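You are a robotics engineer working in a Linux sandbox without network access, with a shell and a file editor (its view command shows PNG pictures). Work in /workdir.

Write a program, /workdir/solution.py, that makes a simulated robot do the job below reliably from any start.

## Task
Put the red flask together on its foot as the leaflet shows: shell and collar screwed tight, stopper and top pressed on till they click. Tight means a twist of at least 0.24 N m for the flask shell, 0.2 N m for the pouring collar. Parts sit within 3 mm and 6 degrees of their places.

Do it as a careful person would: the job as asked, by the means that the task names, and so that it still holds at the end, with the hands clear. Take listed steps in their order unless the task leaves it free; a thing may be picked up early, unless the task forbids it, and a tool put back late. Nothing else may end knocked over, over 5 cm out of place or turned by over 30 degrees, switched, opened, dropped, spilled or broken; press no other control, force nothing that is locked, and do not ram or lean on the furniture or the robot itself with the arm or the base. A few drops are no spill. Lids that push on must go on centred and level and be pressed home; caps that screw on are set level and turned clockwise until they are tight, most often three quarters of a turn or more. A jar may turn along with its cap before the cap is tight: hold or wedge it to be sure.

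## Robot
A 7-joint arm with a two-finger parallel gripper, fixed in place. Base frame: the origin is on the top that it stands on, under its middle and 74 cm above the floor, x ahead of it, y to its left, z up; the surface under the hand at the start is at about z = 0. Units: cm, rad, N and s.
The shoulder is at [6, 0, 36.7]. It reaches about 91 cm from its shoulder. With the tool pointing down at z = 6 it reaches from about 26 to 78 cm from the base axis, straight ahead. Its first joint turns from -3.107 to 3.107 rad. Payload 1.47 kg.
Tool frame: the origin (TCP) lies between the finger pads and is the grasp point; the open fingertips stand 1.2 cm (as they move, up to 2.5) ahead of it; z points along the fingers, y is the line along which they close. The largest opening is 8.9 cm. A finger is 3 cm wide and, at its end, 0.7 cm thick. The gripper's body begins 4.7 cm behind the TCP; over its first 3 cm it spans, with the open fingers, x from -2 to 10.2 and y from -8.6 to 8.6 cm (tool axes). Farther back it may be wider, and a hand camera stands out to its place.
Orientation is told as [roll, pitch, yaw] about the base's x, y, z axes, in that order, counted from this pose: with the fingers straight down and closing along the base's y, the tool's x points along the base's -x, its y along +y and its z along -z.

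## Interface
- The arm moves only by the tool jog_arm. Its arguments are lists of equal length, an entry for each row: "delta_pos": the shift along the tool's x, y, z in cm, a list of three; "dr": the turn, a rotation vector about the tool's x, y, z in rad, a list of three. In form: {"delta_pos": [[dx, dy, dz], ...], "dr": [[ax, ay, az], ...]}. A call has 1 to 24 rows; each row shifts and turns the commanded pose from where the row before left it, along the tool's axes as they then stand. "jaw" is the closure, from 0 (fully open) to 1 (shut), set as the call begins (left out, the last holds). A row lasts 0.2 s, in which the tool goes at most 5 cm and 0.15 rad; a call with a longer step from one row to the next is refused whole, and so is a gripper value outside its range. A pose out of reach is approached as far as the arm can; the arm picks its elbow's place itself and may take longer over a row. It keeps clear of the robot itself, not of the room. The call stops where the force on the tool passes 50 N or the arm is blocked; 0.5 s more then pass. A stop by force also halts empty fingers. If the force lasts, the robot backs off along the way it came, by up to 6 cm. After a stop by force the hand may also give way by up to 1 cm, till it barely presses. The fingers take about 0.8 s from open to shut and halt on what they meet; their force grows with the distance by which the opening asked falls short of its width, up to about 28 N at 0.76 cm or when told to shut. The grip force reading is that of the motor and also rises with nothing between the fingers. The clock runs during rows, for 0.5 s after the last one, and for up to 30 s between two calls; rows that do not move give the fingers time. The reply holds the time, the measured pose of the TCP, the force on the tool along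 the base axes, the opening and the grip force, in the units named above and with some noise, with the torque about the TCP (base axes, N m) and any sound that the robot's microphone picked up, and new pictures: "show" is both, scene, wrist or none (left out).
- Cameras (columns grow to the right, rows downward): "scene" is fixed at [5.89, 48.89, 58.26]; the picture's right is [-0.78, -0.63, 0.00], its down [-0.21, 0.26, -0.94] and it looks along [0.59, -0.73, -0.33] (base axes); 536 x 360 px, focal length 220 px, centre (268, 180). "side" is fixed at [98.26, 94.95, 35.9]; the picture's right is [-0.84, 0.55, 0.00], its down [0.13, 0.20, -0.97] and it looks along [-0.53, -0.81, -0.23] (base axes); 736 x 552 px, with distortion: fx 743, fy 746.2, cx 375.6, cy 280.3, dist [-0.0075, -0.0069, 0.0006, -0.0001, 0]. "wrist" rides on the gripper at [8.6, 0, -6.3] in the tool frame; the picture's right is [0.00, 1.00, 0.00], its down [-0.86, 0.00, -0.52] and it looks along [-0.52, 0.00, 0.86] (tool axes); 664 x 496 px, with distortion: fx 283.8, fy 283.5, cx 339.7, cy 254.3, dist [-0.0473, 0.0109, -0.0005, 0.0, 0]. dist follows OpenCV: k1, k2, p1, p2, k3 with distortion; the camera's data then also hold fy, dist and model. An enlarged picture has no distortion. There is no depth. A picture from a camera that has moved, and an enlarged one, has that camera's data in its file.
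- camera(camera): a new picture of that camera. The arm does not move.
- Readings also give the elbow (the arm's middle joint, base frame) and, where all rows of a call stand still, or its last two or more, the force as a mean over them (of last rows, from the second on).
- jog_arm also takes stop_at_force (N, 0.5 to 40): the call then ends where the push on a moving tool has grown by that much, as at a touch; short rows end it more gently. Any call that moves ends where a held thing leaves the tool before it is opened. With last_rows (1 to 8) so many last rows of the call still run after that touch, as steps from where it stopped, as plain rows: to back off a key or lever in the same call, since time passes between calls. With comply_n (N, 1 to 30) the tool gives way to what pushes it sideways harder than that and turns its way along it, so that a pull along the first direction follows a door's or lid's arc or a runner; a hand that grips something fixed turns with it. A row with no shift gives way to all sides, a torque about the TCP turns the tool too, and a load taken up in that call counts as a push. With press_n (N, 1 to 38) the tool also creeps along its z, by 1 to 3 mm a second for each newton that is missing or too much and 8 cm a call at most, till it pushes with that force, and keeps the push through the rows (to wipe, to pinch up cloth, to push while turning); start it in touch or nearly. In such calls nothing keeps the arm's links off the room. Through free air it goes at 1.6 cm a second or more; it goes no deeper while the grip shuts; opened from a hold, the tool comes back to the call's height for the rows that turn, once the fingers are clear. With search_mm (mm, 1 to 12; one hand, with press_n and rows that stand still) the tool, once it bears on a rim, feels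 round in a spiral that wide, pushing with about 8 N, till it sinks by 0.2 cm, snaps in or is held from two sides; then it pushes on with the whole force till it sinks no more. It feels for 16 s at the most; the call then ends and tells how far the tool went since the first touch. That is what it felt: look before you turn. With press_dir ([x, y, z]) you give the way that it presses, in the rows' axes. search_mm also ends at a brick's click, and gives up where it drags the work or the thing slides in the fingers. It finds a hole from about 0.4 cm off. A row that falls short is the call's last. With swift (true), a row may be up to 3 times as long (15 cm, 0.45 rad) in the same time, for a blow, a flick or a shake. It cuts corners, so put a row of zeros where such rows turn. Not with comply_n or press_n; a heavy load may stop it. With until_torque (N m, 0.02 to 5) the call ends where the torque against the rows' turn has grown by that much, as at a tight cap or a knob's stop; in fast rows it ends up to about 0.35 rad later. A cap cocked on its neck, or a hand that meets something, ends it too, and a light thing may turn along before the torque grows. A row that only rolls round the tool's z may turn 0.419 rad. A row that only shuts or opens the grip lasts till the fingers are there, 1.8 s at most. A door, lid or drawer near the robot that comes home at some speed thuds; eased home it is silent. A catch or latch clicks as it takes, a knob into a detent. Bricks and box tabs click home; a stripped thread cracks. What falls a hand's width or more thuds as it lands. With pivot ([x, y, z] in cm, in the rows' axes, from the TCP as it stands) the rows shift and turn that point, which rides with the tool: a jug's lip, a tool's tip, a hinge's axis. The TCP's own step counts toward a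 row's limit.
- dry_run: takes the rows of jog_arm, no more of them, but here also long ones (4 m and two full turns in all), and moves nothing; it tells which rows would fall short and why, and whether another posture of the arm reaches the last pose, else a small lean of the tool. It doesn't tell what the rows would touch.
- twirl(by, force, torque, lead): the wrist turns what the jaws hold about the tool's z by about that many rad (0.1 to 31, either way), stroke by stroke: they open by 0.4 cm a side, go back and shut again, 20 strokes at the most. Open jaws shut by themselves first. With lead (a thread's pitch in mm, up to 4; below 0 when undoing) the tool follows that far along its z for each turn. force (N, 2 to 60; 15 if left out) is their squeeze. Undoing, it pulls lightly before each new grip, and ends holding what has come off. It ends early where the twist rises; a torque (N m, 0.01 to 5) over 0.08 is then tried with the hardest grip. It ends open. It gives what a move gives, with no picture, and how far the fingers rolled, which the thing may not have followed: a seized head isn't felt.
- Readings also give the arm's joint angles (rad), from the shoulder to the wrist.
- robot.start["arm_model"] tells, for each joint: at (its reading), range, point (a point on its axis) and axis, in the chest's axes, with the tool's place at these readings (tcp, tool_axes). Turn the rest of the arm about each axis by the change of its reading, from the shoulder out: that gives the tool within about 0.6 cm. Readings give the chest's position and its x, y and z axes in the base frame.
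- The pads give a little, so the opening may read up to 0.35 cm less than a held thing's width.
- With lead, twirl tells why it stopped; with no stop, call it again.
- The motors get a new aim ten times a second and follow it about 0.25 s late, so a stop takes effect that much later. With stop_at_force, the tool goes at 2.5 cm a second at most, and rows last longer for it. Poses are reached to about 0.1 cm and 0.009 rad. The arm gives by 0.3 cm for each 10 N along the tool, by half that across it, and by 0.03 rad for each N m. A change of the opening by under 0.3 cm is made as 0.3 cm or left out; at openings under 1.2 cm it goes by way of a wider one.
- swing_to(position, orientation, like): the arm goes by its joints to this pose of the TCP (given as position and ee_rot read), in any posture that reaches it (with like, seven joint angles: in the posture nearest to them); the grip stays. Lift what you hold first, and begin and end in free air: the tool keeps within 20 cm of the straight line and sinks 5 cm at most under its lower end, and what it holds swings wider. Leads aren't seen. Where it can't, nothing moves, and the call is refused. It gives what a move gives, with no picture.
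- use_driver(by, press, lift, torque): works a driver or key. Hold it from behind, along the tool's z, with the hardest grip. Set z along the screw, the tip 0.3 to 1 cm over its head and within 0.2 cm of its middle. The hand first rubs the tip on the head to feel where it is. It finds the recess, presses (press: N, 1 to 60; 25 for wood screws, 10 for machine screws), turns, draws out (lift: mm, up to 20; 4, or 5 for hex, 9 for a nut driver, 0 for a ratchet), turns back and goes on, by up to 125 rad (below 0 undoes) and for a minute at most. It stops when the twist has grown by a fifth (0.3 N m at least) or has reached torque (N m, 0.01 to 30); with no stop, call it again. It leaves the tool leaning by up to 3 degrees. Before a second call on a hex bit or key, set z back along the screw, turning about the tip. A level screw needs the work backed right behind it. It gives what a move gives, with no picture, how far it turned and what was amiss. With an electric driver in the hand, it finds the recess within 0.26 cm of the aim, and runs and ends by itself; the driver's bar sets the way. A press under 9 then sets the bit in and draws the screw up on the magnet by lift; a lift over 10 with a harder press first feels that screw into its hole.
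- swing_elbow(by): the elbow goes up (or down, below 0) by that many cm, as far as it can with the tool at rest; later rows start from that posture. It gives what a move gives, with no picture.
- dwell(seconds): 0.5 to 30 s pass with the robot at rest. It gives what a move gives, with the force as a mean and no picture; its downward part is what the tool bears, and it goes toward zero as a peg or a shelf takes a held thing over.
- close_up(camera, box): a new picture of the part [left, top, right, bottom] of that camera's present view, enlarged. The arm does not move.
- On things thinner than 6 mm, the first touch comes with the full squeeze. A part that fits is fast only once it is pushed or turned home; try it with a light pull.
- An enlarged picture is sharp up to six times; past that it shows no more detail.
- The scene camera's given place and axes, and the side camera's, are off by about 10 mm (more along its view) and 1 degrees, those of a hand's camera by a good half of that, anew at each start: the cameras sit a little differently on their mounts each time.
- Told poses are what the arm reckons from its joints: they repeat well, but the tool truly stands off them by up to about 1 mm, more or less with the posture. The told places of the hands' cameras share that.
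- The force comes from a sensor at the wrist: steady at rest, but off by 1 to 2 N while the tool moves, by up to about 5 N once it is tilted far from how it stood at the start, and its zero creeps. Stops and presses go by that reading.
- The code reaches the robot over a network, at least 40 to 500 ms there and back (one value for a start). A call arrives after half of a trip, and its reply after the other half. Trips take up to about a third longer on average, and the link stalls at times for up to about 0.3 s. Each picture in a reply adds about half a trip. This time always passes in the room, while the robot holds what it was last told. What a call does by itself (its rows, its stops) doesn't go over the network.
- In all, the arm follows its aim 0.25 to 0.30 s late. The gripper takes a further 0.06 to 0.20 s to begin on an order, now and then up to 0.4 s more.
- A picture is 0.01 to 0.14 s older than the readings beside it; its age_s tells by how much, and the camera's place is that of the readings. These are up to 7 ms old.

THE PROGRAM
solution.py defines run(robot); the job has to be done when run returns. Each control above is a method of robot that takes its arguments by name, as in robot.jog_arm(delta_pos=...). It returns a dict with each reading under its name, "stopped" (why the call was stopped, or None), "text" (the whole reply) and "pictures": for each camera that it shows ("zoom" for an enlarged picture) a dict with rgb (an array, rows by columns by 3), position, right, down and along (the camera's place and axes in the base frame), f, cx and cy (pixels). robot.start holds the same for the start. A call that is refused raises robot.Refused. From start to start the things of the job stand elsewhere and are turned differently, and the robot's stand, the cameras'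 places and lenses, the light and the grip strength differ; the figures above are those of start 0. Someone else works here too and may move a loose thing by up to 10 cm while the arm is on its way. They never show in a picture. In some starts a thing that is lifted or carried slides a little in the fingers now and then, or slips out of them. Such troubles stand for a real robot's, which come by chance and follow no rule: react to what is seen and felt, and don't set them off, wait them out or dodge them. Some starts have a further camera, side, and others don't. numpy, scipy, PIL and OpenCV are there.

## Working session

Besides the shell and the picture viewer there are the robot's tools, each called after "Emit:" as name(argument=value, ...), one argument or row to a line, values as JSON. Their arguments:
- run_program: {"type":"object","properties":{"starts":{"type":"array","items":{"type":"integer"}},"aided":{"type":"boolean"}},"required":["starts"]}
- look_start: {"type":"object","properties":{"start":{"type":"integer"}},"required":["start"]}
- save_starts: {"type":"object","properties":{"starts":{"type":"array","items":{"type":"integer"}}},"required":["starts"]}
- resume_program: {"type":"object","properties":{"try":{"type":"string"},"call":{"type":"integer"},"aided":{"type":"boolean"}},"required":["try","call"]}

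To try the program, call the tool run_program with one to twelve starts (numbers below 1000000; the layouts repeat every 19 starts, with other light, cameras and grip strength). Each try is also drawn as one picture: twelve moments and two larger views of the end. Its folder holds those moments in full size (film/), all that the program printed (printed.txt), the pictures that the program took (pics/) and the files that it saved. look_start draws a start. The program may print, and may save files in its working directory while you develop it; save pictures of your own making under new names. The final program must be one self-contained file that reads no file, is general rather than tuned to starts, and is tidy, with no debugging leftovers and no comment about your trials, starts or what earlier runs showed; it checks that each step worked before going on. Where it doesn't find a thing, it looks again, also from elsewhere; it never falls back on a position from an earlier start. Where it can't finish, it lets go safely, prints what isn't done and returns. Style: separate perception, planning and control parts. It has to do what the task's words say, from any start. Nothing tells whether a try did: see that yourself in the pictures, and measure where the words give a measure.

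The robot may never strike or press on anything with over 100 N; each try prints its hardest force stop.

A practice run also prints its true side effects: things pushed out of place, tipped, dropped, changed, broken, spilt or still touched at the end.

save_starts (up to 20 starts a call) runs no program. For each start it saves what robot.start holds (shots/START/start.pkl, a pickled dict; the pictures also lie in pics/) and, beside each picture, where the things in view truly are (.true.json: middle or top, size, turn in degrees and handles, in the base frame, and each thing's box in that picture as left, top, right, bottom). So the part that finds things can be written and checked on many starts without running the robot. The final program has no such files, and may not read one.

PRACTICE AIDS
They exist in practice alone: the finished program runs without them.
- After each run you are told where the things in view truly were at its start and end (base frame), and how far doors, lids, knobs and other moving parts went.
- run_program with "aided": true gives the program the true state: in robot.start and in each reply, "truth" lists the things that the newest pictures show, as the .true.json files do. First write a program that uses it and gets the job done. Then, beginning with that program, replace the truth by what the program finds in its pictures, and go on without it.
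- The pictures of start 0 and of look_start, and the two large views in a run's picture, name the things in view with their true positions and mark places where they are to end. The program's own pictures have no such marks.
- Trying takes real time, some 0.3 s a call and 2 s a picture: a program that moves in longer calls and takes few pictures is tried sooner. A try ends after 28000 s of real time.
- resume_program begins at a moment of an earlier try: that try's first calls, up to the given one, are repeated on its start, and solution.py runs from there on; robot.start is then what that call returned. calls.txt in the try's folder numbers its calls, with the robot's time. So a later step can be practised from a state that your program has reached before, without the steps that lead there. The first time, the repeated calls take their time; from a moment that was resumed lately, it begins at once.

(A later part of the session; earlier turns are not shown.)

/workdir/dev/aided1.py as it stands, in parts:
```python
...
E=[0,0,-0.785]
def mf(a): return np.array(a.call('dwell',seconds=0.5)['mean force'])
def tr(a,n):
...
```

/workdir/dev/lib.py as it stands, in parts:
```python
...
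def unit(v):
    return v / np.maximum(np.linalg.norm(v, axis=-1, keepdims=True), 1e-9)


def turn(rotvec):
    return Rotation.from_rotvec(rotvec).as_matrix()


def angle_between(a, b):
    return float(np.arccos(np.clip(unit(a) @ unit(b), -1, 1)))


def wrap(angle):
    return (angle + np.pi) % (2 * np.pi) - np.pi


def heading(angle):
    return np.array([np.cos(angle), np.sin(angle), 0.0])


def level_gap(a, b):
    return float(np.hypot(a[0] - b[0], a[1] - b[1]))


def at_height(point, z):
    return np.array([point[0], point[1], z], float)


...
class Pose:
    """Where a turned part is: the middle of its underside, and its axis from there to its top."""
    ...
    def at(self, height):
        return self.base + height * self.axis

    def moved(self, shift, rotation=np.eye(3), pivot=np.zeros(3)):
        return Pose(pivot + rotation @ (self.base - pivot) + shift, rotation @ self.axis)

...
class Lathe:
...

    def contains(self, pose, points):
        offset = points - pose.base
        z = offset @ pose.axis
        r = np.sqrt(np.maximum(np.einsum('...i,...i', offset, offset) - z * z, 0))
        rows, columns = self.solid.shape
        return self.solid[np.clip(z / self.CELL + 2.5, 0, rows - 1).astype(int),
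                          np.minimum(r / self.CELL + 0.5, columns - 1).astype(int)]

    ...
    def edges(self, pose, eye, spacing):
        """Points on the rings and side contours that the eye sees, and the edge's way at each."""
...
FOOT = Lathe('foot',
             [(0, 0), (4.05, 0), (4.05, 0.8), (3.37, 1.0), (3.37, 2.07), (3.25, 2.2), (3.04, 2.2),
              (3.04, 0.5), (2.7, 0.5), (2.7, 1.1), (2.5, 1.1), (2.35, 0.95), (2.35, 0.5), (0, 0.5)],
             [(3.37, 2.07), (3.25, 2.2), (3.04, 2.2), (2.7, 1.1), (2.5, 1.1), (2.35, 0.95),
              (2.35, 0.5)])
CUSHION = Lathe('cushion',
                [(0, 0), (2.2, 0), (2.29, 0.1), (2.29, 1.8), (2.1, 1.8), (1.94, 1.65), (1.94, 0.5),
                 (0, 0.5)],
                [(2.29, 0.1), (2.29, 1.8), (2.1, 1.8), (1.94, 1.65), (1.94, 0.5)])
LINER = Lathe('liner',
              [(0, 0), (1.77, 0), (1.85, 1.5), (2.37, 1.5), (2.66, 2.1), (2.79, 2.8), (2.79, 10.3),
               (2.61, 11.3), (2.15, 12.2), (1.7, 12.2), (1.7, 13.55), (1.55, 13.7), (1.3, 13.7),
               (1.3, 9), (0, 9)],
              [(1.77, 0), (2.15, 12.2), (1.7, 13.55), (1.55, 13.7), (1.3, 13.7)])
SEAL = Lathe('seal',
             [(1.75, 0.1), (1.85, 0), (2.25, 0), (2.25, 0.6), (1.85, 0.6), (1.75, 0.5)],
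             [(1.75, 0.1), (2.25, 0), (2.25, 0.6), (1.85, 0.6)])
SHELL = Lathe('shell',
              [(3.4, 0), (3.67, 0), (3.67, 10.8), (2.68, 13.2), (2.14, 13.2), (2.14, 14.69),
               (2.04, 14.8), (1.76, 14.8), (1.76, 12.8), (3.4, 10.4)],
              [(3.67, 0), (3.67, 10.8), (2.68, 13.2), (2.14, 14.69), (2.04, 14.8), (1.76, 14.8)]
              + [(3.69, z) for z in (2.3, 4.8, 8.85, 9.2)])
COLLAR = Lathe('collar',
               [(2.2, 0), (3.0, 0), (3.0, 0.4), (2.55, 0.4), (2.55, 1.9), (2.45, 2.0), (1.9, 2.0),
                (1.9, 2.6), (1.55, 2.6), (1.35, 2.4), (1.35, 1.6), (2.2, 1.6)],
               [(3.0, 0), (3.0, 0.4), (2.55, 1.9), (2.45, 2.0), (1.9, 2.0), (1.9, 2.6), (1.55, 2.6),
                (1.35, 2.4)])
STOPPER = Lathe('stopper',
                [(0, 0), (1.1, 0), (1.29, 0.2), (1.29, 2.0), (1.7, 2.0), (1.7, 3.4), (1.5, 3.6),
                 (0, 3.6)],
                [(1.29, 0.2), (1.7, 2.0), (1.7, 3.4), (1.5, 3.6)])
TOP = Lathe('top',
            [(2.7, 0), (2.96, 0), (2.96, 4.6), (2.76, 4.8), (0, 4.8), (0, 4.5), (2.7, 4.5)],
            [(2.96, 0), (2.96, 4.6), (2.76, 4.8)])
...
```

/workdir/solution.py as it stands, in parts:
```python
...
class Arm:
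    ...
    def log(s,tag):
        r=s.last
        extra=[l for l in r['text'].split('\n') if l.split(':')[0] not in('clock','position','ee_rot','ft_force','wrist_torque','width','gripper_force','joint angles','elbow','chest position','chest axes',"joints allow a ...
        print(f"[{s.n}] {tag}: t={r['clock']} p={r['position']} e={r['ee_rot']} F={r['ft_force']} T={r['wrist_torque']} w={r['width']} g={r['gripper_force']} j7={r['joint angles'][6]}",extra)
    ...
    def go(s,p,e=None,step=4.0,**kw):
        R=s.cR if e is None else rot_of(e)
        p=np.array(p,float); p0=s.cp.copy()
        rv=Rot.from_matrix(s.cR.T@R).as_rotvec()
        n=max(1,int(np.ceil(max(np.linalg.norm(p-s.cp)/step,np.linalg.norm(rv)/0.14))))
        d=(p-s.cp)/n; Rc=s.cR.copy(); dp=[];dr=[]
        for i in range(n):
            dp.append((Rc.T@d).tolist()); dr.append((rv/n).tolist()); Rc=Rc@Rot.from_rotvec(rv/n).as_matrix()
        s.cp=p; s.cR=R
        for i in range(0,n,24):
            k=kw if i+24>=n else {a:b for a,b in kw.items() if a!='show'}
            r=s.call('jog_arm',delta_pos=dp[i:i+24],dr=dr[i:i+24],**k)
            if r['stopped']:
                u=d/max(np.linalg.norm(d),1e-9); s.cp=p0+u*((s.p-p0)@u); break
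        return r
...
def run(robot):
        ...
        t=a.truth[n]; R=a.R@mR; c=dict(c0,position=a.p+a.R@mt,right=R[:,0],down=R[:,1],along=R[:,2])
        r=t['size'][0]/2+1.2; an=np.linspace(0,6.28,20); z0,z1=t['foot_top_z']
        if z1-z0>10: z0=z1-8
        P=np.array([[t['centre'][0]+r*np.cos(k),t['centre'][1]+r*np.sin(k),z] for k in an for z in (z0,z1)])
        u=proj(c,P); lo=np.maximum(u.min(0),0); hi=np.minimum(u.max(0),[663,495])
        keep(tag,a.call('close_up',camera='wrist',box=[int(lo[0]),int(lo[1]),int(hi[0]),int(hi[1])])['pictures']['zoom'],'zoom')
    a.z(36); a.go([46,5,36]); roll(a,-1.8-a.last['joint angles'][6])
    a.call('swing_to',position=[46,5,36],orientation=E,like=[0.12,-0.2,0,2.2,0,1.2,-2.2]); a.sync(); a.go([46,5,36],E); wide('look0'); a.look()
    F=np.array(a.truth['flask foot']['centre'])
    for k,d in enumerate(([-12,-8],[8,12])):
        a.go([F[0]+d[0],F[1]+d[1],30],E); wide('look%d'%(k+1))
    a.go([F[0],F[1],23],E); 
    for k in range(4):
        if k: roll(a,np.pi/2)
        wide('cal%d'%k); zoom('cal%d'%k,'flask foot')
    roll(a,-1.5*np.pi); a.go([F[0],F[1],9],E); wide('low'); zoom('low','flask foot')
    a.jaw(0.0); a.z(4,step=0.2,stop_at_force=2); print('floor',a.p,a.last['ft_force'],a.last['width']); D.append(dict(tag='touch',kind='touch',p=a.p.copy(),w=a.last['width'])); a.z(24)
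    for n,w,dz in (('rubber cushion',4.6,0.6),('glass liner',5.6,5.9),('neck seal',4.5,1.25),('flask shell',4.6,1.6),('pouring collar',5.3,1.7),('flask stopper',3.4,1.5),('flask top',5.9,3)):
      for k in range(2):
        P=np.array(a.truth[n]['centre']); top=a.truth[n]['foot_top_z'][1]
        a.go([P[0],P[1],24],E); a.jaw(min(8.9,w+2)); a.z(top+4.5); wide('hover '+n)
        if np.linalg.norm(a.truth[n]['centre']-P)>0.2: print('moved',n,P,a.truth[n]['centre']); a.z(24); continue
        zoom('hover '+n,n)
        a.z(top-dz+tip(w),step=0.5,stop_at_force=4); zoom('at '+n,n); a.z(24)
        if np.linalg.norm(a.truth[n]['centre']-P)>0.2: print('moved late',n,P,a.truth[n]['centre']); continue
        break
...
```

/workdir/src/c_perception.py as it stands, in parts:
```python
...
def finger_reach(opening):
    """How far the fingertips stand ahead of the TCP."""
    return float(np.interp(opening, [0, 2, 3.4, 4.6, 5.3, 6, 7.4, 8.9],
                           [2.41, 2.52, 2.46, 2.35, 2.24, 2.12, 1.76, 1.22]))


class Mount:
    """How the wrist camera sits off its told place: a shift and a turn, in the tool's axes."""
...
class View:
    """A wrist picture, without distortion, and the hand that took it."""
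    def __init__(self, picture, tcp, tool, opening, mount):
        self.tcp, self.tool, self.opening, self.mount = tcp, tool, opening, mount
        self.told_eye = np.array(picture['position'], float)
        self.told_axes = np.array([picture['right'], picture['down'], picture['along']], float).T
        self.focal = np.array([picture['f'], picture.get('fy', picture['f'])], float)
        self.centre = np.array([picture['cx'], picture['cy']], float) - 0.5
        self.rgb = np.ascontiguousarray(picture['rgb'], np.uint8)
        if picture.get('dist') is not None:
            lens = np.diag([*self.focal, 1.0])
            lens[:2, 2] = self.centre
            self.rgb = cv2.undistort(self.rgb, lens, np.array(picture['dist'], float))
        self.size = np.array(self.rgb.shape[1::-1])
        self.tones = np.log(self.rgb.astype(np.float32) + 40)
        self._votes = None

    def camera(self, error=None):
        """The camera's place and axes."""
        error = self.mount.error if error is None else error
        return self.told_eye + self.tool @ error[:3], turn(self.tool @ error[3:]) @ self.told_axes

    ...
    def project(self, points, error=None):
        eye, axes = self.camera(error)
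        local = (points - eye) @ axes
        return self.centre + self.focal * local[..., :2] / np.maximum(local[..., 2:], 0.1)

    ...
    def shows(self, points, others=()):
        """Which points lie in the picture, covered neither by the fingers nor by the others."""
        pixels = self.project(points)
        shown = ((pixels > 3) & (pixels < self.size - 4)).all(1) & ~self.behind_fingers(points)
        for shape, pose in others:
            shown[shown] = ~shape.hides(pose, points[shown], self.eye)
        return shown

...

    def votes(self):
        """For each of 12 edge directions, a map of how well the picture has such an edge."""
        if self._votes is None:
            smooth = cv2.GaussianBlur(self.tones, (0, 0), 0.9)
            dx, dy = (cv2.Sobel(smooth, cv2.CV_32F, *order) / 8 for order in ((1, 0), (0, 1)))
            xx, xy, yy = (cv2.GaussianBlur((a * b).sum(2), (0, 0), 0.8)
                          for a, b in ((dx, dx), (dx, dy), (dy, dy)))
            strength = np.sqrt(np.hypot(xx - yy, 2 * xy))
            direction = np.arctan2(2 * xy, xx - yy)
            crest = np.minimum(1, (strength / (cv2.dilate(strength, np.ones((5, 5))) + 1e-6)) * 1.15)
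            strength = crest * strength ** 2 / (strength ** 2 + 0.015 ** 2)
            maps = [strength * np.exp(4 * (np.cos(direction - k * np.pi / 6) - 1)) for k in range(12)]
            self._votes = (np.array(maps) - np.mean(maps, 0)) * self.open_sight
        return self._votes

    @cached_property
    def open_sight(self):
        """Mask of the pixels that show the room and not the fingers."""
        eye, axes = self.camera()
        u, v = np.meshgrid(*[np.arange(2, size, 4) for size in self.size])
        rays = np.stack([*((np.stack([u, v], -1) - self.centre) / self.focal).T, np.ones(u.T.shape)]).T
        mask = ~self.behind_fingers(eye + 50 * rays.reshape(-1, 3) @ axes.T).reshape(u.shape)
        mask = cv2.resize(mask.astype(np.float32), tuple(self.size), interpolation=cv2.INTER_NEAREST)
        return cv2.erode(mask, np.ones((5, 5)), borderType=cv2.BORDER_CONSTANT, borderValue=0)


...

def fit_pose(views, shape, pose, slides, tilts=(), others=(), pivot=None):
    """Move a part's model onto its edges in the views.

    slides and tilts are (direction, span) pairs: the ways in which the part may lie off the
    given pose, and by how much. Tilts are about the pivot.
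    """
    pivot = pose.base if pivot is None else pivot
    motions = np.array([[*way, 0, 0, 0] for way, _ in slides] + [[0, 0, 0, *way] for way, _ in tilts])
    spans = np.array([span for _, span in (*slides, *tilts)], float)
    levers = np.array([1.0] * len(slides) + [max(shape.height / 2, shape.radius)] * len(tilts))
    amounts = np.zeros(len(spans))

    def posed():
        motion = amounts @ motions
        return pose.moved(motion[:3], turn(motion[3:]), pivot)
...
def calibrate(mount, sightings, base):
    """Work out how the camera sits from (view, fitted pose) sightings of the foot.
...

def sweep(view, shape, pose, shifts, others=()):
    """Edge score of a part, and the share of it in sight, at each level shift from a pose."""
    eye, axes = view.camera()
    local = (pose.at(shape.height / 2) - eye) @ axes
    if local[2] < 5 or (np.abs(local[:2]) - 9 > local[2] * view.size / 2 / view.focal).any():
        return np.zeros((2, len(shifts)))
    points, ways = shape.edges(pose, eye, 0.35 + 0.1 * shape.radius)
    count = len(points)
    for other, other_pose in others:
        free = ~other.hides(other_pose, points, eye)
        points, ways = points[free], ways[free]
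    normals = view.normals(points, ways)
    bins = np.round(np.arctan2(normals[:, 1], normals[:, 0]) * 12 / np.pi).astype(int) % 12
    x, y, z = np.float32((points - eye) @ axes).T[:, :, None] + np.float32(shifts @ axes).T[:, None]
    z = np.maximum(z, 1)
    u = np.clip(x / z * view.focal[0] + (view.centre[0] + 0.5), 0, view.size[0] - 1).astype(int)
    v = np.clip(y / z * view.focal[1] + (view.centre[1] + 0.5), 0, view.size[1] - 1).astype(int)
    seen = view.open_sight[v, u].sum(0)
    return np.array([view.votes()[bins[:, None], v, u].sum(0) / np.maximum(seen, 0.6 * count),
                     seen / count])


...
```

```bash
cd /workdir && python3 - <<'E'
s=open('src/c_perception.py').read()
s+='''
def board_direction(views, middle):
    """The level direction across the board, away from the robot, from its long edges."""
    def score(angle):
        back, along = heading(angle), heading(angle + np.pi / 2)
        total = 0
        for side in (-1, 1):
            across = side * BOARD_HALF_WIDTH + np.arange(-2, 2, 0.15)
            points = middle + across[:, None, None] * back + np.arange(-30, 31)[:, None] * along
            for view in views:
                normals = view.normals(points.reshape(-1, 3), along).reshape(*points.shape[:2], 2)
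                u, v = np.clip(view.project(points) + 0.5, 0, view.size - 1).astype(int).T
                total += view.votes[direction_bins(normals).T, v, u].sum(0).max()
        return total

    back = heading(max(np.radians(np.arange(180)), key=score))
    return back if back @ middle > 0 else -back


class Eyes:
    """Takes wrist pictures and measures parts in them."""
    SURE = 0.5

    def __init__(self, robot, arm):
        self.robot, self.arm, self.mount = robot, arm, Mount()
        first = self._view(robot.start['pictures']['wrist'])
        self.offset = first.tool.T @ (first.told_eye - first.tcp)
        self.axes = first.tool.T @ first.told_axes
        self.focal, self.centre, self.size = first.focal, first.centre, first.size

    def _view(self, picture):
        return View(picture, self.arm.tcp, self.arm.tool, self.arm.opening, self.mount)

    def wide(self):
        return self._view(self.robot.camera(camera='wrist')['pictures']['wrist'])

    def close_up(self, shape, pose, margin):
        """An enlarged view of a part's place, or a wide one if that lies outside the picture."""
        points = (shape.hull(pose, margin) - self.arm.tcp) @ self.arm.tool
        local = (points - self.offset - self.mount.error[:3]) @ turn(self.mount.error[3:]) @ self.axes
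        pixels = self.centre + self.focal * local[:, :2] / np.maximum(local[:, 2:], 1)
        low, high = (np.clip(edge, 0, self.size - 1) for edge in (pixels.min(0), pixels.max(0)))
        if (high - low).min() < 30:
            return self.wide()
        half = np.maximum((high - low) / 2, self.size / 12)
        middle = np.clip((low + high) / 2, half, self.size - 1 - half)
        box = [int(edge) for edge in (*(middle - half), *(middle + half))]
        return self._view(self.robot.close_up(camera='wrist', box=box)['pictures']['zoom'])

    def measure(self, shape, pose, slides, tilts=(), others=()):
        """The part's pose, if a close-up shows it within these slides and tilts of a pose."""
        view = self.close_up(shape, pose, max(span for _, span in slides) + 0.4)
        fit = fit_pose([view], shape, pose, slides, tilts, others)
        return fit.pose if fit.support > self.SURE else None

'''
s=s.replace("""    def votes(self):
""","""    @cached_property
    def votes(self):
""")
a=s.index("        if self._votes is None:\n"); b=s.index("    @cached_property\n    def open_sight")
s=s[:a]+'''        smooth = cv2.GaussianBlur(self.tones, (0, 0), 0.9)
        dx, dy = (cv2.Sobel(smooth, cv2.CV_32F, *order) / 8 for order in ((1, 0), (0, 1)))
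        xx, xy, yy = (cv2.GaussianBlur((a * b).sum(2), (0, 0), 0.8)
                      for a, b in ((dx, dx), (dx, dy), (dy, dy)))
        strength = np.sqrt(np.hypot(xx - yy, 2 * xy))
        direction = np.arctan2(2 * xy, xx - yy)
        crest = np.minimum(1, 1.15 * strength / (cv2.dilate(strength, np.ones((5, 5))) + 1e-6))
        strength = crest * strength ** 2 / (strength ** 2 + 0.015 ** 2)
        maps = [strength * np.exp(4 * (np.cos(direction - k * np.pi / 6) - 1)) for k in range(12)]
        return (np.array(maps) - np.mean(maps, 0)) * self.open_sight

'''+s[b:]
s=s.replace("        self._votes = None\n","").replace("view.votes()[","view.votes[")
s=s.replace('''    normals = view.normals(points, ways)
    bins = np.round(np.arctan2(normals[:, 1], normals[:, 0]) * 12 / np.pi).astype(int) % 12
''','''    bins = direction_bins(view.normals(points, ways))
''')
s=s.replace('''def sweep(view''','''def direction_bins(normals):
    return np.round(np.arctan2(normals[..., 1], normals[..., 0]) * 12 / np.pi).astype(int) % 12


def sweep(view''')
s=s.replace("def fit_pose(views, shape, pose, slides, tilts=(), others=(), pivot=None):","def fit_pose(views, shape, pose, slides, tilts=(), others=()):").replace("Tilts are about the pivot.","Tilts are about the part's middle.").replace("pivot = pose.base if pivot is None else pivot","pivot = pose.at(shape.height / 2)")
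open('src/c_perception.py','w').write(s)
s=open('src/b_shapes.py').read()
s=s.replace('''    def contains(self, pose, points):''','''    def hull(self, pose, margin=0.0):
        """Points round both ends of the part, a margin outside it."""
        first = unit(np.cross(pose.axis, [0.3, 0.5, 0.1]))
        a = np.arange(16)[:, None] * np.pi / 8
        rim = (self.radius + margin) * (np.cos(a) * first + np.sin(a) * np.cross(pose.axis, first))
        return np.concatenate([pose.at(0) + rim, pose.at(self.height) + rim])

    def contains(self, pose, points):''')
open('src/b_shapes.py','w').write(s)
E
cat >> src/b_shapes2.py <<'E'

BOARD_HALF_LENGTH, BOARD_HALF_WIDTH, BOARD_THICKNESS = 34.0, 14.0, 2.4
FOOT_FLOOR = 0.5
PEG_LUG_HEIGHT = 1.0


@dataclass(frozen=True)
class Handling:
    """How a part is held and where it goes. Heights on the flask count from the foot's underside."""
    width: float   # of the part, where the fingers take it
    tips: float    # height of the fingertips over its underside
    ask: float     # opening asked for the grip
    rest: float    # highest that its underside lies when it has been set on properly
    seat: float    # height of its underside when it is home


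HANDLING = {
    CUSHION: Handling(width=4.58, tips=0.95, ask=4.3, rest=1.0, seat=0.5),
    LINER: Handling(width=5.58, tips=7.8, ask=5.0, rest=1.3, seat=1.0),
    SEAL: Handling(width=4.5, tips=-0.6, ask=4.41, rest=14.9, seat=13.2),
    SHELL: Handling(width=4.28, tips=13.35, ask=0.0, rest=2.15, seat=1.0),
    COLLAR: Handling(width=5.1, tips=0.7, ask=0.0, rest=15.4, seat=14.2),
    STOPPER: Handling(width=3.4, tips=1.95, ask=0.0, rest=15.4, seat=14.9),
    TOP: Handling(width=5.92, tips=1.8, ask=0.0, rest=15.2, seat=14.7),
}

E
cat > src/d_planning.py <<'E'

# ======================================================================================
# Planning
# ======================================================================================

TOOL_DOWN = np.diag([-1.0, 1.0, -1.0])
SHOULDER = np.array([6.0, 0.0, 36.7])
WRIST_LIMIT = 2.9


def tool_at(yaw):
    """The tool's axes with the fingers down and the camera looking towards heading(yaw)."""
    return turn(yaw * Z) @ TOOL_DOWN


def swing_between(a, b):
    """The rotation vector of the shortest turn from one direction to another."""
    return unit(np.cross(a, b)) * angle_between(a, b)


def lean_and_yaw(tool):
    lean = swing_between(-Z, tool[:, 2])
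    camera_side = turn(-lean) @ tool[:, 0]
    return lean, np.arctan2(-camera_side[1], -camera_side[0])


def bearing(point):
    return np.arctan2(point[1] - SHOULDER[1], point[0] - SHOULDER[0])


def wrist_angle(tcp, tool):
    """About where the last joint stands at a pose, with the elbow up."""
    return wrap(bearing(tcp) - np.pi - lean_and_yaw(tool)[1])


def hand_points(opening):
    """Points over the fingers, knuckles, body, camera and wrist, in the tool's axes."""
    half, tip = opening / 2, finger_reach(opening)
    boxes = [((-1.5, 1.5), (half, half + 0.8), (tip - 1.5, tip)),
             ((-1.5, 1.5), (half, half + 1.6), (tip - 4.5, tip - 2.0)),
             ((-2.0, 2.0), (half, half + 4.2), (-9.0, tip - 4.7)),
             ((-3.8, 3.8), (0.0, 6.2), (-16.0, -6.5)),
             ((-6.0, -3.8), (0.0, 2.8), (-14.0, -8.5)),
             ((6.5, 11.0), (0.0, 2.6), (-9.0, -4.7)),
             ((-5.5, 5.5), (0.0, 5.5), (-26.0, -17.0))]
    points = np.concatenate([
        np.stack(np.meshgrid(*[np.linspace(a, b, int((b - a) / 2.2) + 2) for a, b in box]), -1)
        .reshape(-1, 3) for box in boxes])
    return np.concatenate([points, points * [1, -1, 1]])


class Bench:
    """What is known to be where: the board, its fittings, the loose parts and the flask so far."""

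    def __init__(self, foot, back):
        self.flask, self.loose, self.peg = {FOOT: foot}, {}, None
        self.back, self.along = back, np.cross(Z, back)
        self.yaw = np.arctan2(back[1], back[0])

    @property
    def middle(self):
        return self.flask[FOOT].base

    def others(self, shape):
        return [item for item in {**self.flask, **self.loose}.items() if item[0] is not shape]

    def on_board(self, points, margin=0.0):
        offset = points - self.middle
        return ((np.abs(offset @ self.along) < BOARD_HALF_LENGTH + margin)
                & (np.abs(offset @ self.back) < BOARD_HALF_WIDTH + margin))

    def ground(self, points):
        """Height of the board or table under points. The leaflet may lean anywhere behind."""
        behind = (points - self.middle) @ self.back - BOARD_HALF_WIDTH
        return np.maximum(self.middle[2] - BOARD_THICKNESS * ~self.on_board(points, 0.5),
                          np.minimum(1.5 * behind, 27.0))

    def obstacles(self, points, ignored=()):
        """For each thing on the board: the points' level distance from it, and its top."""
        rounds = [(self.middle, self.middle, 5.8, self.middle[2] + 1.0)]
        if self.peg is not None:
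            rounds.append((self.peg, self.peg, 1.9, self.middle[2] + 1.3))
        for shape, pose in self.others(None):
            if shape not in ignored:
                rounds.append((pose.base, pose.at(shape.height), shape.radius,
                               shape.hull(pose)[:, 2].max()))
        for a, b, radius, top in rounds:
            offset, length = (points - a)[:, :2], (b - a)[:2]
            along = np.clip(offset @ length / max(length @ length, 1e-6), 0, 1)
            yield np.linalg.norm(offset - np.outer(along, length), axis=1) - radius, top

    def headroom(self, points, margin, ignored=()):
        """How far the points can sink before one meets something within a level margin of it."""
        floor = self.ground(points)
        for distance, top in self.obstacles(points, ignored):
            floor = np.maximum(floor, np.where(distance < margin, top, -np.inf))
        return (points[:, 2] - floor).min()

    def elbow_room(self, points, ignored=()):
        """The least level distance from the points to a thing as high as they are, up to 2.5."""
        room = 2.5 if (points[:, 2] > self.ground(points) + 0.05).all() else -2.5
        for distance, top in self.obstacles(points, ignored):
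            room = distance[points[:, 2] < top + 0.15].min(initial=room)
        return room

    def free_spot(self, shape):
        """The place on the board, in easy reach, that is farthest from everything else."""
        spots = np.array([self.middle + u * self.along + v * self.back
                          for u in range(-26, 27, 2) for v in range(-8, 3, 2)])
        room = np.min([distance - 0.3 * min(top - self.middle[2], 15)
                       for distance, top in self.obstacles(spots, [shape])], axis=0)
        reach = np.linalg.norm((spots - SHOULDER)[:, :2], axis=1)
        return spots[np.argmax(np.minimum(room, 10) - 0.5 * np.maximum(np.abs(reach - 47) - 8, 0))]


def grasp_pose(shape, pose, yaw):
    """The TCP and the tool's axes that take a part from its upper end."""
    handling = HANDLING[shape]
    tool = turn(swing_between(Z, pose.axis)) @ tool_at(yaw)
    return pose.at(handling.tips + finger_reach(handling.width)), tool


def best_yaw(bench, tcp_and_tool, opening, ignored, liked):
    """The yaw near the liked one that leaves the hand most room, and that room."""
    options = []
    for yaw in liked + np.radians(np.arange(-180, 180, 10)):
        tcp, tool = tcp_and_tool(yaw)
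        if abs(wrist_angle(tcp, tool)) < WRIST_LIMIT:
            room = bench.elbow_room(tcp + hand_points(opening) @ tool.T, ignored)
            options.append((room - 0.4 * abs(yaw - liked), wrap(yaw), room))
    return max(options)[1:]


def route(bench, start, goal, wrist, body, lowest, stride, ignored=()):
    """Waypoints from one (tcp, tool) to another, no higher than the things between them ask.

    body holds the points that travel, in the tool's axes; wrist is the last joint's angle.
    """
    (from_lean, from_yaw), (to_lean, to_yaw) = lean_and_yaw(start[1]), lean_and_yaw(goal[1])
    unturned = wrist + wrap(bearing(goal[0]) - bearing(start[0]))
    spin = min(wrap(to_yaw - from_yaw) + np.array([0, -2, 2]) * np.pi,
               key=lambda a: abs(a) + 100 * max(abs(unturned - a) - WRIST_LIMIT, 0))
    count = int(max(level_gap(start[0], goal[0]) / stride,
                    (abs(spin) + np.linalg.norm(to_lean - from_lean)) / 0.135)) + 1
    stations = [(start[0] + (goal[0] - start[0]) * f,
                 turn(from_lean + (to_lean - from_lean) * f) @ tool_at(from_yaw + spin * f))
                for f in np.linspace(0, 1, count + 1)]
    needed = np.array([tcp[2] + 1.2 - bench.headroom(tcp + body @ tool.T, 1 + stride / 2, ignored)
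                       for tcp, tool in stations])
    legs = np.maximum(np.maximum(needed[1:], needed[:-1]), lowest)
    legs = np.minimum(np.maximum.accumulate(np.maximum(legs, start[0][2])),
                      np.maximum.accumulate(np.maximum(legs, goal[0][2])[::-1])[::-1])
    waypoints = []
    for height, before, after in zip(legs, stations, stations[1:]):
        waypoints += [(at_height(tcp, height), tool) for tcp, tool in (before, after)]
    return waypoints + [goal]

E
cat > src/e_control.py <<'E'

# ======================================================================================
# Control
# ======================================================================================

class Mishap(Exception):
    """A step went wrong in a way that another try may mend."""


class Stuck(Exception):
    """The job cannot go on."""


class Arm:
    """Moves the arm and the fingers, and keeps the newest readings."""
    WIDEST = 8.9

    def __init__(self, robot):
        self.robot, self.clicks = robot, 0
        self._read(robot.start)
        self._aim_here()

    def _read(self, reply):
        self.tcp = np.array(reply['position'], float)
        self.tool = Rotation.from_euler('xyz', reply['ee_rot']).as_matrix() @ TOOL_DOWN
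        self.force = np.array(reply.get('mean force', reply['ft_force']), float)
        self.torque = np.array(reply['wrist_torque'], float)
        self.opening, self.squeeze = reply['width'], reply['gripper_force']
        self.joints = reply['joint angles']
        self.clicks += any(sound in str(reply.get('heard')) for sound in ('snap', 'click'))
        return reply

    def _aim_here(self):
        self.aim_tcp, self.aim_tool = self.tcp, self.tool

    @property
    def yaw(self):
        return lean_and_yaw(self.aim_tool)[1]

    def _jog(self, poses, **options):
        """Run one row to each pose. Returns why the arm stopped early, or None."""
        for first in range(0, len(poses), 24):
            origin, shifts, turns = self.aim_tcp, [], []
            for tcp, tool in poses[first:first + 24]:
                shifts.append((self.aim_tool.T @ (tcp - self.aim_tcp)).tolist())
                turns.append(Rotation.from_matrix(self.aim_tool.T @ tool).as_rotvec().tolist())
                self.aim_tcp, self.aim_tool = tcp, tool
            reply = self._read(self.robot.jog_arm(delta_pos=shifts, dr=turns, **options))
            stopped = reply['stopped']
            if stopped and "row's line" in reply['text']:
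                line = unit(self.aim_tcp - origin)
                self.aim_tcp = origin + line * ((self.tcp - origin) @ line)
            elif stopped or 'press_n' in options:
                self._aim_here()
            if stopped and 'left the tool' in stopped:
                raise Mishap('it slipped out of the fingers')
            if stopped:
                return stopped
        return None

    def _rows(self, waypoints, stride):
        rows, tcp, tool = [], self.aim_tcp, self.aim_tool
        for goal, goal_tool in waypoints:
            spin = Rotation.from_matrix(tool.T @ goal_tool).as_rotvec()
            count = int(max(np.linalg.norm(goal - tcp) / stride, np.linalg.norm(spin) / 0.14) + 0.99)
            rows += [(tcp + (goal - tcp) * k / count, tool @ turn(spin * k / count))
                     for k in range(1, count + 1)]
            tcp, tool = rows[-1] if rows else (tcp, tool)
        return rows

    def follow(self, waypoints, stride=4.0):
        """Move through free air, by at most stride in a row."""
        stopped = self._jog(self._rows(waypoints, stride))
        if stopped or np.linalg.norm(self.tcp - self.aim_tcp) > 1.0:
            self._aim_here()
            raise Mishap(f'the arm did not get there ({stopped or "out of reach"})')

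    def move(self, tcp, tool=None, stride=4.0):
        self.follow([(tcp, self.aim_tool if tool is None else tool)], stride)

    def rise(self, by, stride=2.0):
        self.move(self.aim_tcp + by * Z, stride=stride)

    def move_exactly(self, tcp, tool):
        """Move, and take out what the arm stands off its aim."""
        self.move(tcp, tool, stride=1.5)
        if np.linalg.norm(self.tcp - tcp) > 0.08 or np.abs(self.tool - tool).max() > 0.012:
            self._aim_here()
            self.move(tcp, tool)

    def feel(self, tcp, force=3.0, stride=0.5):
        """Move until something is touched. Returns whether that happened."""
        return self._jog(self._rows([(tcp, self.aim_tool)], stride), stop_at_force=force) is not None

    def push(self, shift, spin=0.0):
        """One small step in contact, with a roll about the fingers."""
        return self._jog([(self.aim_tcp + shift, self.aim_tool @ turn(spin * Z))])

    def roll(self, angle, rate=0.4, **options):
        count = int(abs(angle) / rate) + 1
        return self._jog([(self.aim_tcp, self.aim_tool @ turn(angle * k / count * Z))
                          for k in range(1, count + 1)], **options)

    def wait(self, seconds=0.5):
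        self._read(self.robot.dwell(seconds=seconds))

    def open_to(self, opening):
        closure = float(np.clip(1 - opening / self.WIDEST, 0, 1))
        self._read(self.robot.jog_arm(delta_pos=[[0, 0, 0]], dr=[[0, 0, 0]], jaw=closure))

    def twirl(self, angle, torque):
        """Screw down what is between the fingers. Returns whether the twist rose to the torque."""
        reply = self._read(self.robot.twirl(by=angle, force=25, torque=torque, lead=3))
        self._aim_here()
        return 'twist' in (reply['stopped'] or '')

    def feel_for_hole(self, radius):
        self._jog([(self.aim_tcp, self.aim_tool)] * 2, press_n=4, search_mm=10 * radius)

    @property
    def twisted(self):
        """Whether the elbow has swung aside, where joints come near their limits."""
        return max(abs(self.joints[2]), abs(self.joints[4])) > 0.9

    def untwist(self, tcp, yaw):
        """Go to a high pose in free air, and take the elbow-up posture there."""
        tool = tool_at(yaw)
        wrist = wrist_angle(tcp, tool)
        self.move(at_height(self.tcp, tcp[2]))
        self.move(tcp, tool_at(self.yaw))
        self.roll(wrist + 0.3 - self.joints[6])
        self._read(self.robot.swing_to(position=tcp.tolist(), orientation=[0, 0, float(yaw)],
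                                       like=[bearing(tcp), -0.2, 0, 2.2, 0, 1.2, wrist]))
        self.aim_tcp, self.aim_tool = tcp, tool

E
cat > src/f_job.py <<'E'

LOOKOUTS = [np.array(place, float) for place in ((46, 5, 36), (40, 28, 36), (40, -22, 36), (60, 0, 34))]
TRAVEL_HEIGHT = 23.0


def level_slides(span, depth=0.15):
    return [(X, span), (Y, span), (Z, depth)]


def any_tilt(span):
    return [(X, span), (Y, span)]


class Job:
    """The steps of the job, each checked before the next."""

    def __init__(self, robot):
        self.arm = Arm(robot)
        self.eyes = Eyes(robot, self.arm)
        self.bench = None
        self.held = None      # the part in the fingers and its pose in the tool's axes
        self.done = []

    # ---- getting about

    def travel(self, tcp, tool, ignored=()):
        arm = self.arm
        body, lowest, stride = hand_points(arm.opening), TRAVEL_HEIGHT, 4.0
        if self.held:
            shape, pose = self.held
            body, lowest, stride = np.vstack([body, shape.hull(pose), pose.base]), 0.0, 2.0
        arm.follow(route(self.bench, (arm.aim_tcp, arm.aim_tool), (tcp, tool), arm.joints[6], body,
                         lowest, stride, ignored), stride + 0.05)

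    def yaw_for(self, tcp, opening, ignored=(), liked=None):
        return best_yaw(self.bench, lambda yaw: (tcp, tool_at(yaw)), opening, ignored,
                        self.bench.yaw if liked is None else liked)[0]

    def hover(self, tcp):
        self.travel(tcp, tool_at(self.yaw_for(tcp, self.arm.opening)))

    def untwist(self):
        self.arm.untwist(LOOKOUTS[0], bearing(LOOKOUTS[0]) - 0.9)

    # ---- finding things

    def find_foot(self):
        for lookout in LOOKOUTS:
            self.arm.move(lookout, tool_at(bearing(lookout) - 0.9))
            view = self.eyes.wide()
            guess = Pose(at_height(lookout, BOARD_THICKNESS))
            for candidate in search([view], FOOT, guess, 33, 0.0, count=3):
                foot = self.eyes.measure(FOOT, candidate.pose, level_slides(1.0, 1.5))
                if foot:
                    return Bench(foot, board_direction([view], foot.base))
        raise Stuck('the foot was not found')

    def sight_foot(self, pose, span):
        view = self.eyes.close_up(FOOT, pose, span)
        fit = fit_pose([view], FOOT, pose, level_slides(span, span))
        fit = fit_pose([view], FOOT, fit.pose, level_slides(0.4, 0.8))
        return [(view, fit.pose)] if fit.support > Eyes.SURE else []

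    def survey(self):
        """Find the foot, learn from it how the camera sits, and find the parts."""
        arm = self.arm
        self.untwist()
        self.bench = bench = self.find_foot()
        self.hover(bench.middle + 20 * Z)
        sightings = []
        for quarter in range(4):
            if quarter:
                arm.roll(-np.sign(wrist) * np.pi / 2)
            else:
                wrist = arm.joints[6]
            sightings += self.sight_foot(bench.flask[FOOT], 2.5)
        if len(sightings) < 3:
            raise Stuck('the foot could not be measured')
        arm.roll(wrist - arm.joints[6])
        foot, _ = calibrate(self.eyes.mount, sightings, at_height(bench.middle, BOARD_THICKNESS))
        bench.flask[FOOT] = foot
        views = self.look_over(bench.middle)
        for shape in (SHELL, LINER, TOP, COLLAR, SEAL, CUSHION, STOPPER):
            self.find(shape, views)
        self.hover(foot.at(7))
        sightings += self.sight_foot(foot, 0.8)
        arm.open_to(0)
        if not arm.feel(foot.at(1.2), force=2, stride=0.2):
            raise Stuck('the foot was not where it was seen')
        underside = arm.tcp[2] - finger_reach(arm.opening) - FOOT_FLOOR
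        arm.rise(5)
        bench.flask[FOOT], misfit = calibrate(self.eyes.mount, sightings, at_height(foot.base, underside))
        bench.loose = {shape: pose.moved((underside - foot.base[2]) * Z)
                       for shape, pose in bench.loose.items()}

    def look_over(self, place, height=30.0):
        """Wide views of a place from both sides and from over it."""
        self.arm.open_to(Arm.WIDEST)
        views = []
        for offset in (-14, 14, 0):
            self.hover(at_height(place + offset * self.bench.along - 2 * self.bench.back,
                                 self.bench.middle[2] + height))
            views.append(self.eyes.wide())
        return views

    def find(self, shape, views):
        bench = self.bench
        lift = PEG_LUG_HEIGHT if shape is SEAL and bench.peg is None else 0.0
        others = bench.others(shape)
        for candidate in search(views, shape, Pose(bench.middle + lift * Z), 36, 0.2, count=12):
            if any(level_gap(candidate.pose.base, pose.base) < other.radius + shape.radius - 1
                   for other, pose in others):
                continue
            pose = self.eyes.measure(shape, candidate.pose, level_slides(2.5, 0.1), others=others)
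            if pose:
                bench.loose[shape] = pose
                return
        raise Stuck(f'the {shape.name} was not found')

    # ---- taking and setting down

    def held_pose(self):
        return self.held[1].moved(self.arm.tcp, self.arm.tool)

    def check_hold(self):
        """Measure how the part sits in the fingers."""
        arm, shape = self.arm, self.held[0]
        x, y, z = arm.tool.T
        pose = self.eyes.measure(shape, self.held_pose(), [(x, 0.7), (y, 0.12), (z, 0.9)],
                                 [(y, 0.1), (x, 0.02)], self.bench.others(shape))
        if not pose:
            raise Mishap('it is not seen in the fingers')
        self.held = shape, pose.moved(-arm.tool.T @ arm.tcp, arm.tool.T)

    def straddle(self, shape, pose, yaw):
        """Bring the open fingers down round a part, centred on it. Returns its pose."""
        arm = self.arm
        for hovering in (True, False):
            pose = self.eyes.measure(shape, pose, level_slides(0.8 if hovering else 0.4),
                                     others=self.bench.others(shape))
            if not pose:
                raise Mishap('it is no longer where it was')
            tcp, tool = grasp_pose(shape, pose, yaw)
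            if hovering:
                arm.move_exactly(at_height(tcp, arm.aim_tcp[2]), tool)
                if arm.feel(at_height(arm.aim_tcp, tcp[2]), force=4):
                    raise Mishap('the fingers met something')
            elif level_gap(tcp, arm.tcp) > 0.06:
                arm.move(arm.aim_tcp + at_height(tcp - arm.tcp, 0))
        return pose

    def pinch_seal(self):
        """Close on the soft ring so lightly and evenly that it stays free on its peg."""
        arm, ask = self.arm, HANDLING[SEAL].ask
        arm.wait()
        unloaded = arm.force
        for _ in range(6):
            arm.open_to(ask)
            if abs(arm.opening - ask) < 0.05:
                break
            arm.open_to(ask + 0.6)
        for _ in range(6):
            arm.wait()
            sideways = (arm.force - unloaded) @ arm.tool[:, 1]
            if abs(sideways) < 0.15:
                break
            arm.push(0.05 * np.sign(sideways) * arm.tool[:, 1])

    def pick(self, shape):
        arm, bench, handling = self.arm, self.bench, HANDLING[shape]
        if shape not in bench.loose:
            self.find(shape, self.look_over(bench.middle))
        pose = bench.loose[shape]
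        if shape is SEAL and bench.peg is None:
            bench.peg = pose.base
        opening = min(handling.width + 2.0, Arm.WIDEST)
        yaw, room = best_yaw(bench, lambda a: grasp_pose(shape, pose, a), opening, [shape], bench.yaw)
        arm.open_to(opening)
        self.travel(pose.at(shape.height + 4.5), tool_at(yaw))
        bench.loose[shape] = pose = self.straddle(shape, pose, yaw)
        if shape is SEAL:
            self.pinch_seal()
        else:
            arm.open_to(handling.ask)
        if abs(arm.opening - handling.width) > 0.4:
            raise Mishap('the fingers did not close on it')
        del bench.loose[shape]
        self.held = shape, pose.moved(-arm.tool.T @ arm.tcp, arm.tool.T)
        arm.follow([(arm.aim_tcp + 0.15 * k * Z, arm.aim_tool) for k in (1, 2, 3, 4, 5, 8, 12)], 1)
        self.check_hold()

    def carrying_pose(self, base, yaw):
        """The TCP and the tool's axes that hold the part upright with its underside at base."""
        pose = self.held[1]
        tool = turn(swing_between(tool_at(yaw) @ pose.axis, Z)) @ tool_at(yaw)
        return base - tool @ pose.base, tool

    def release(self, by=1.2):
        self.arm.open_to(min(self.arm.opening + by, Arm.WIDEST))
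        self.held = None

    def flask_top(self):
        return max(pose.at(shape.height)[2] for shape, pose in self.bench.flask.items())

    def aim_for(self, shape):
        """The middle of what the part goes into or onto."""
        base, height = {CUSHION: (FOOT, 1.0), LINER: (CUSHION, 1.8), SEAL: (LINER, 13.7),
                        SHELL: (FOOT, 2.2), COLLAR: (SHELL, 14.8), STOPPER: (COLLAR, 2.6),
                        TOP: (COLLAR, 2.0)}[shape]
        return self.bench.flask[base].at(height)

    def set_on(self, shape):
        """Carry the held part to the flask, lower it till it rests there, and let go."""
        arm, bench, handling = self.arm, self.bench, HANDLING[shape]
        aim, floor = self.aim_for(shape), bench.middle[2]
        above = at_height(aim, self.flask_top() + 1.3)
        yaw, _ = best_yaw(bench, lambda a: self.carrying_pose(at_height(aim, floor + handling.rest), a),
                          arm.opening + 1.2, bench.flask, bench.yaw)
        self.travel(*self.carrying_pose(above, yaw))
        self.check_hold()
        near = at_height(aim, self.flask_top() + 0.4)
        for _ in range(3):
            arm.move(*self.carrying_pose(near, yaw), stride=1.0)
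            miss = at_height(aim - self.held_pose().base, 0)
            if np.linalg.norm(miss) < 0.05:
                break
            near = near + 0.7 * miss
        lowest = {CUSHION: 0.3, SEAL: 14.3}.get(shape, handling.seat - 0.5)
        arm.feel(arm.aim_tcp + (floor + lowest - self.held_pose().base[2]) * Z,
                 force=2 if shape is SEAL else 3, stride=0.5 if shape is SHELL else 0.25)
        if shape is not CUSHION and self.held_pose().base[2] > floor + handling.rest:
            self.check_hold()
            if self.held_pose().base[2] > floor + handling.rest:
                arm.feel_for_hole(0.3)
        pose = self.held_pose()
        if shape is CUSHION:
            pose = Pose(at_height(pose.base, floor + handling.seat))
        self.release(0.9 if shape in (CUSHION, SEAL) else 1.5)
        arm.move(at_height(arm.aim_tcp, pose.at(shape.height + 3.8)[2]), tool_at(yaw), stride=1.5)
        self.see_on_flask(shape, pose)

    def see_on_flask(self, shape, guess, depth=0.6):
        pose = self.eyes.measure(shape, guess, level_slides(0.4, depth),
                                 any_tilt(0.15 if shape.height < 5 else 0.03), self.bench.others(shape))
        if not pose:
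            raise Stuck(f'the {shape.name} is not seen on the flask')
        self.bench.flask[shape] = pose
        return pose

    def is_home(self, shape):
        """Look from just over the flask whether the part sits in its place."""
        arm, bench = self.arm, self.bench
        home = Pose(at_height(bench.flask[shape].base, bench.middle[2] + HANDLING[shape].seat))
        arm.move(at_height(home.base, max(self.flask_top(), home.at(shape.height)[2]) + 3.8), stride=1.5)
        pose = self.see_on_flask(shape, home)
        return abs(pose.base[2] - home.base[2]) < 0.17 and pose.tilt < 0.06

    # ---- fastening

    def press(self, over, limit, lowest=-np.inf):
        """Press straight down with the fingertips, till a click, a force or a height."""
        arm = self.arm
        arm.move_exactly(at_height(over, arm.aim_tcp[2]), tool_at(arm.yaw))
        arm.wait()
        unloaded, clicks = arm.force, arm.clicks
        if not arm.feel(arm.aim_tcp - 4 * Z, force=2, stride=0.3):
            raise Mishap('the fingers found nothing to press')
        for _ in range(30):
            load = arm.force - unloaded
            if arm.clicks > clicks or load[2] > limit or arm.tcp[2] < lowest:
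                break
            arm.push(at_height(0.7 * (over - arm.tcp) + 0.012 * load, -0.2))
        arm.rise(0.03 * max(load[2], 0) + 0.5, stride=0.4)
        return arm.clicks > clicks

    def seat_seal(self):
        arm, bench = self.arm, self.bench
        arm.open_to(3.8)
        seat = bench.middle[2] + HANDLING[SEAL].seat + SEAL.height + finger_reach(arm.opening)
        self.press(self.aim_for(SEAL), 24, seat - 0.15)

    def screw(self, shape, torque):
        arm, bench, handling = self.arm, self.bench, HANDLING[shape]
        pose = bench.flask[shape]
        arm.open_to(handling.width + 1.6)
        arm.roll(-2.6 - arm.joints[6])
        tcp, tool = grasp_pose(shape, Pose(at_height(self.aim_for(shape), pose.base[2])), arm.yaw)
        arm.move_exactly(at_height(tcp, arm.aim_tcp[2]), tool)
        arm.feel(at_height(arm.aim_tcp, tcp[2] + 0.1))
        arm.open_to(handling.ask)
        arm.roll(5.2, 0.3, press_n=4, until_torque=0.15)
        for _ in range(3):
            if arm.twirl(20, torque):
                break
        arm.move_exactly(at_height(tcp, arm.aim_tcp[2]), tool_at(arm.yaw))
        if arm.joints[6] > 1.5:
            arm.roll(-2.0)
        arm.wait()
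        unloaded = arm.torque[2]
        arm.open_to(handling.ask)
        for _ in range(40):
            twist = arm.torque[2] - unloaded
            if twist >= torque:
                break
            arm.push(0 * Z, 0.04 if twist < 0.12 else 0.015)
        self.release(1.6)
        arm.rise(shape.height - handling.tips + 1.5)
        arm.roll(wrist_angle(arm.tcp, tool_at(self.yaw_for(arm.tcp, arm.opening))) - arm.joints[6])
        if twist < torque:
            raise Mishap('it did not get tight')

    def snap(self, shape, opening):
        arm = self.arm
        arm.open_to(opening)
        if not self.press(self.aim_for(shape), 42):
            raise Mishap('no click was heard')
        arm.rise(1.5)
        arm.open_to(7.0)

    def fasten(self, shape):
        if shape is SEAL:
            self.seat_seal()
        elif shape in (SHELL, COLLAR):
            self.screw(shape, 0.36 if shape is SHELL else 0.31)
        elif shape in (STOPPER, TOP):
            self.snap(shape, 1.0 if shape is STOPPER else 2.5)

    def install(self, shape):
        for _ in range(5):
            try:
                if shape not in self.bench.flask:
                    if self.arm.twisted:
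                        self.untwist()
                    self.pick(shape)
                    self.set_on(shape)
                self.fasten(shape)
                if self.is_home(shape):
                    self.done.append(shape)
                    return
            except Mishap as mishap:
                print(f'{shape.name}: {mishap}; trying again')
                self.release()
                self.bench.loose.pop(shape, None)
                self.arm.move(at_height(self.arm.aim_tcp, max(self.arm.aim_tcp[2] + 3, TRAVEL_HEIGHT)))
        raise Stuck(f'the {shape.name} could not be fitted')


def run(robot):
    job = Job(robot)
    try:
        job.survey()
        for shape in HANDLING:
            job.install(shape)
        job.arm.rise(8)
        print('The flask is assembled.')
    except (Stuck, Mishap, robot.Refused) as reason:
        print(f'Not done: {", ".join(s.name for s in HANDLING if s not in job.done)} ({reason}).')
E
cat > dev/hooks.py <<'E'


# ---------------------------------------------------------------- dev hooks (not in the final file)
import time as _time, pickle as _pickle, traceback as _tb
_TRUE={'foot':'flask foot','cushion':'rubber cushion','liner':'glass liner','seal':'neck seal','shell':'flask shell','collar':'pouring collar','stopper':'flask stopper','top':'flask top'}
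class _Spy:
    def __init__(s,robot):
        s.r=robot; s.start=robot.start; s.Refused=robot.Refused; s.n=0; s.f=open('log.txt','w'); s.truth={}; s.clock=0
    def log(s,*a): print(*a,file=s.f,flush=True)
    def __getattr__(s,name):
        fn=getattr(s.r,name)
        def call(**kw):
            s.n+=1
            try: r=fn(**kw)
            except s.Refused as e: s.log(s.n,name,'REFUSED',e,str(kw)[:300]); raise
            for t in r.get('truth',[]): s.truth[t['name']]=t
            k={a:b for a,b in kw.items() if a not in('delta_pos','dr','camera')}
            if 'delta_pos' in kw: k['n']=len(kw['delta_pos'])
            k=' '.join(f'{a}={np.round(b,2).tolist() if not isinstance(b,str) else b}' for a,b in k.items())
            if 'position' in r and 'ee_rot' in r:
                s.clock=r['clock']
                extra=[l[:110] for l in r['text'].split('\n') if l.split(':')[0] not in('clock','position','ee_rot','ft_force','wrist_torque','width','gripper_force','joint angles','elbow','chest position','chest axes',"joints allow a turn about the tool's z of",'truth','mean force')]
                extra=['TOUCH' if 'changed by as much' in l else l for l in extra]
                s.log(f"{s.n} {name[:5]} {k} t={r['clock']} p={r['position']} e={r['ee_rot']} F={r['ft_force']} Tz={r['wrist_torque'][2]} w={r['width']} g={r['gripper_force']} j7={r['joint angles'][6]}".replace(', ',','),*extra)
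            elif name=='dry_run': s.log(s.n,name,r['text'][:200].replace('\n',' | '))
            return r
        return call
_run=run
def run(robot):
    global fit_pose,search,print
    spy=_Spy(robot); fit0=fit_pose; search0=search; fits=[]; t0=_time.process_time()
    def fit_pose(views,shape,pose,slides,tilts=(),others=()):
        f=fit0(views,shape,pose,slides,tilts,others); v=views[0]
        t=spy.truth.get(_TRUE.get(shape.name)); mid=f.pose.at(shape.height/2)
        err='' if not t else 'err %s tilt %s'%(np.round(mid-t['centre'],2).tolist(),t['tilt'])
        spy.log(f'   FIT@{spy.n} {shape.name} {f.support:.2f} base {np.round(f.pose.base,2).tolist()} axis {np.round(f.pose.axis,3).tolist()} moved {np.round(v.tool.T@(f.pose.base-pose.base),2).tolist()} {err}')
        im=v.rgb.copy(); P,_=shape.edges(f.pose,v.eye,0.3); P=P[v.shows(P,others)]
        for u in v.project(P): cv2.circle(im,(int(u[0]*16),int(u[1]*16)),20,(0,255,0) if f.support>0.5 else (255,0,255),-1,cv2.LINE_AA,4)
        cv2.putText(im,f'{spy.n} {shape.name} {f.support:.2f}',(5,30),0,1,(0,0,255),2)
        cv2.imwrite(f'fit_{spy.n:03d}_{len(fits):03d}.jpg',im[...,::-1],[1,80])
        fits.append(dict(n=spy.n,shape=shape.name,support=f.support,guess=(pose.base,pose.axis),pose=(f.pose.base,f.pose.axis),slides=slides,tilts=tilts,others=[(a.name,b.base,b.axis) for a,b in others],tcp=v.tcp,tool=v.tool,w=v.opening,error=v.mount.error.copy(),eye=v.told_eye,focal=v.focal,centre=v.centre,truth=t))
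        return f
    def search(views,shape,*a,**k):
        F=search0(views,shape,*a,**k); spy.log('   SEARCH',shape.name,[(round(f.support,2),*np.round(f.pose.base[:2],1).tolist()) for f in F[:5]]); return F
    for name in ('survey','install','pick','set_on','fasten','is_home','find','stand_up','let_go'):
        if not hasattr(Job,name): continue
        def wrap_(fn,name=name):
            def w(self,*a,**k):
                spy.log('==',name,*[getattr(x,'name','') for x in a],f'(call {spy.n})')
                try: r=fn(self,*a,**k)
                except (Mishap,Stuck) as e: spy.log('!!',name,repr(e)); raise
                if name=='survey': spy.log('   MOUNT',np.round(self.eyes.mount.error,3),'foot',self.bench.middle,'back',self.bench.back)
                if name=='is_home': spy.log('   HOME',r)
                return r
            return w
        setattr(Job,name,wrap_(getattr(Job,name)))
    try: _run(spy)
    finally: _pickle.dump(fits,open('fits.pkl','wb')); spy.log('cpu',_time.process_time()-t0)
E
cat > dev/build.sh <<'E'
#!/bin/bash
# build.sh [dev|final]
cd /workdir && cat src/*.py > dev/lib.py
[ "$1" = dev ] && cat dev/lib.py dev/hooks.py > solution.py
[ "$1" = final ] && cp dev/lib.py solution.py
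python3 -m py_compile dev/lib.py
E
dev/build.sh dev
```

```text
(no output)
```

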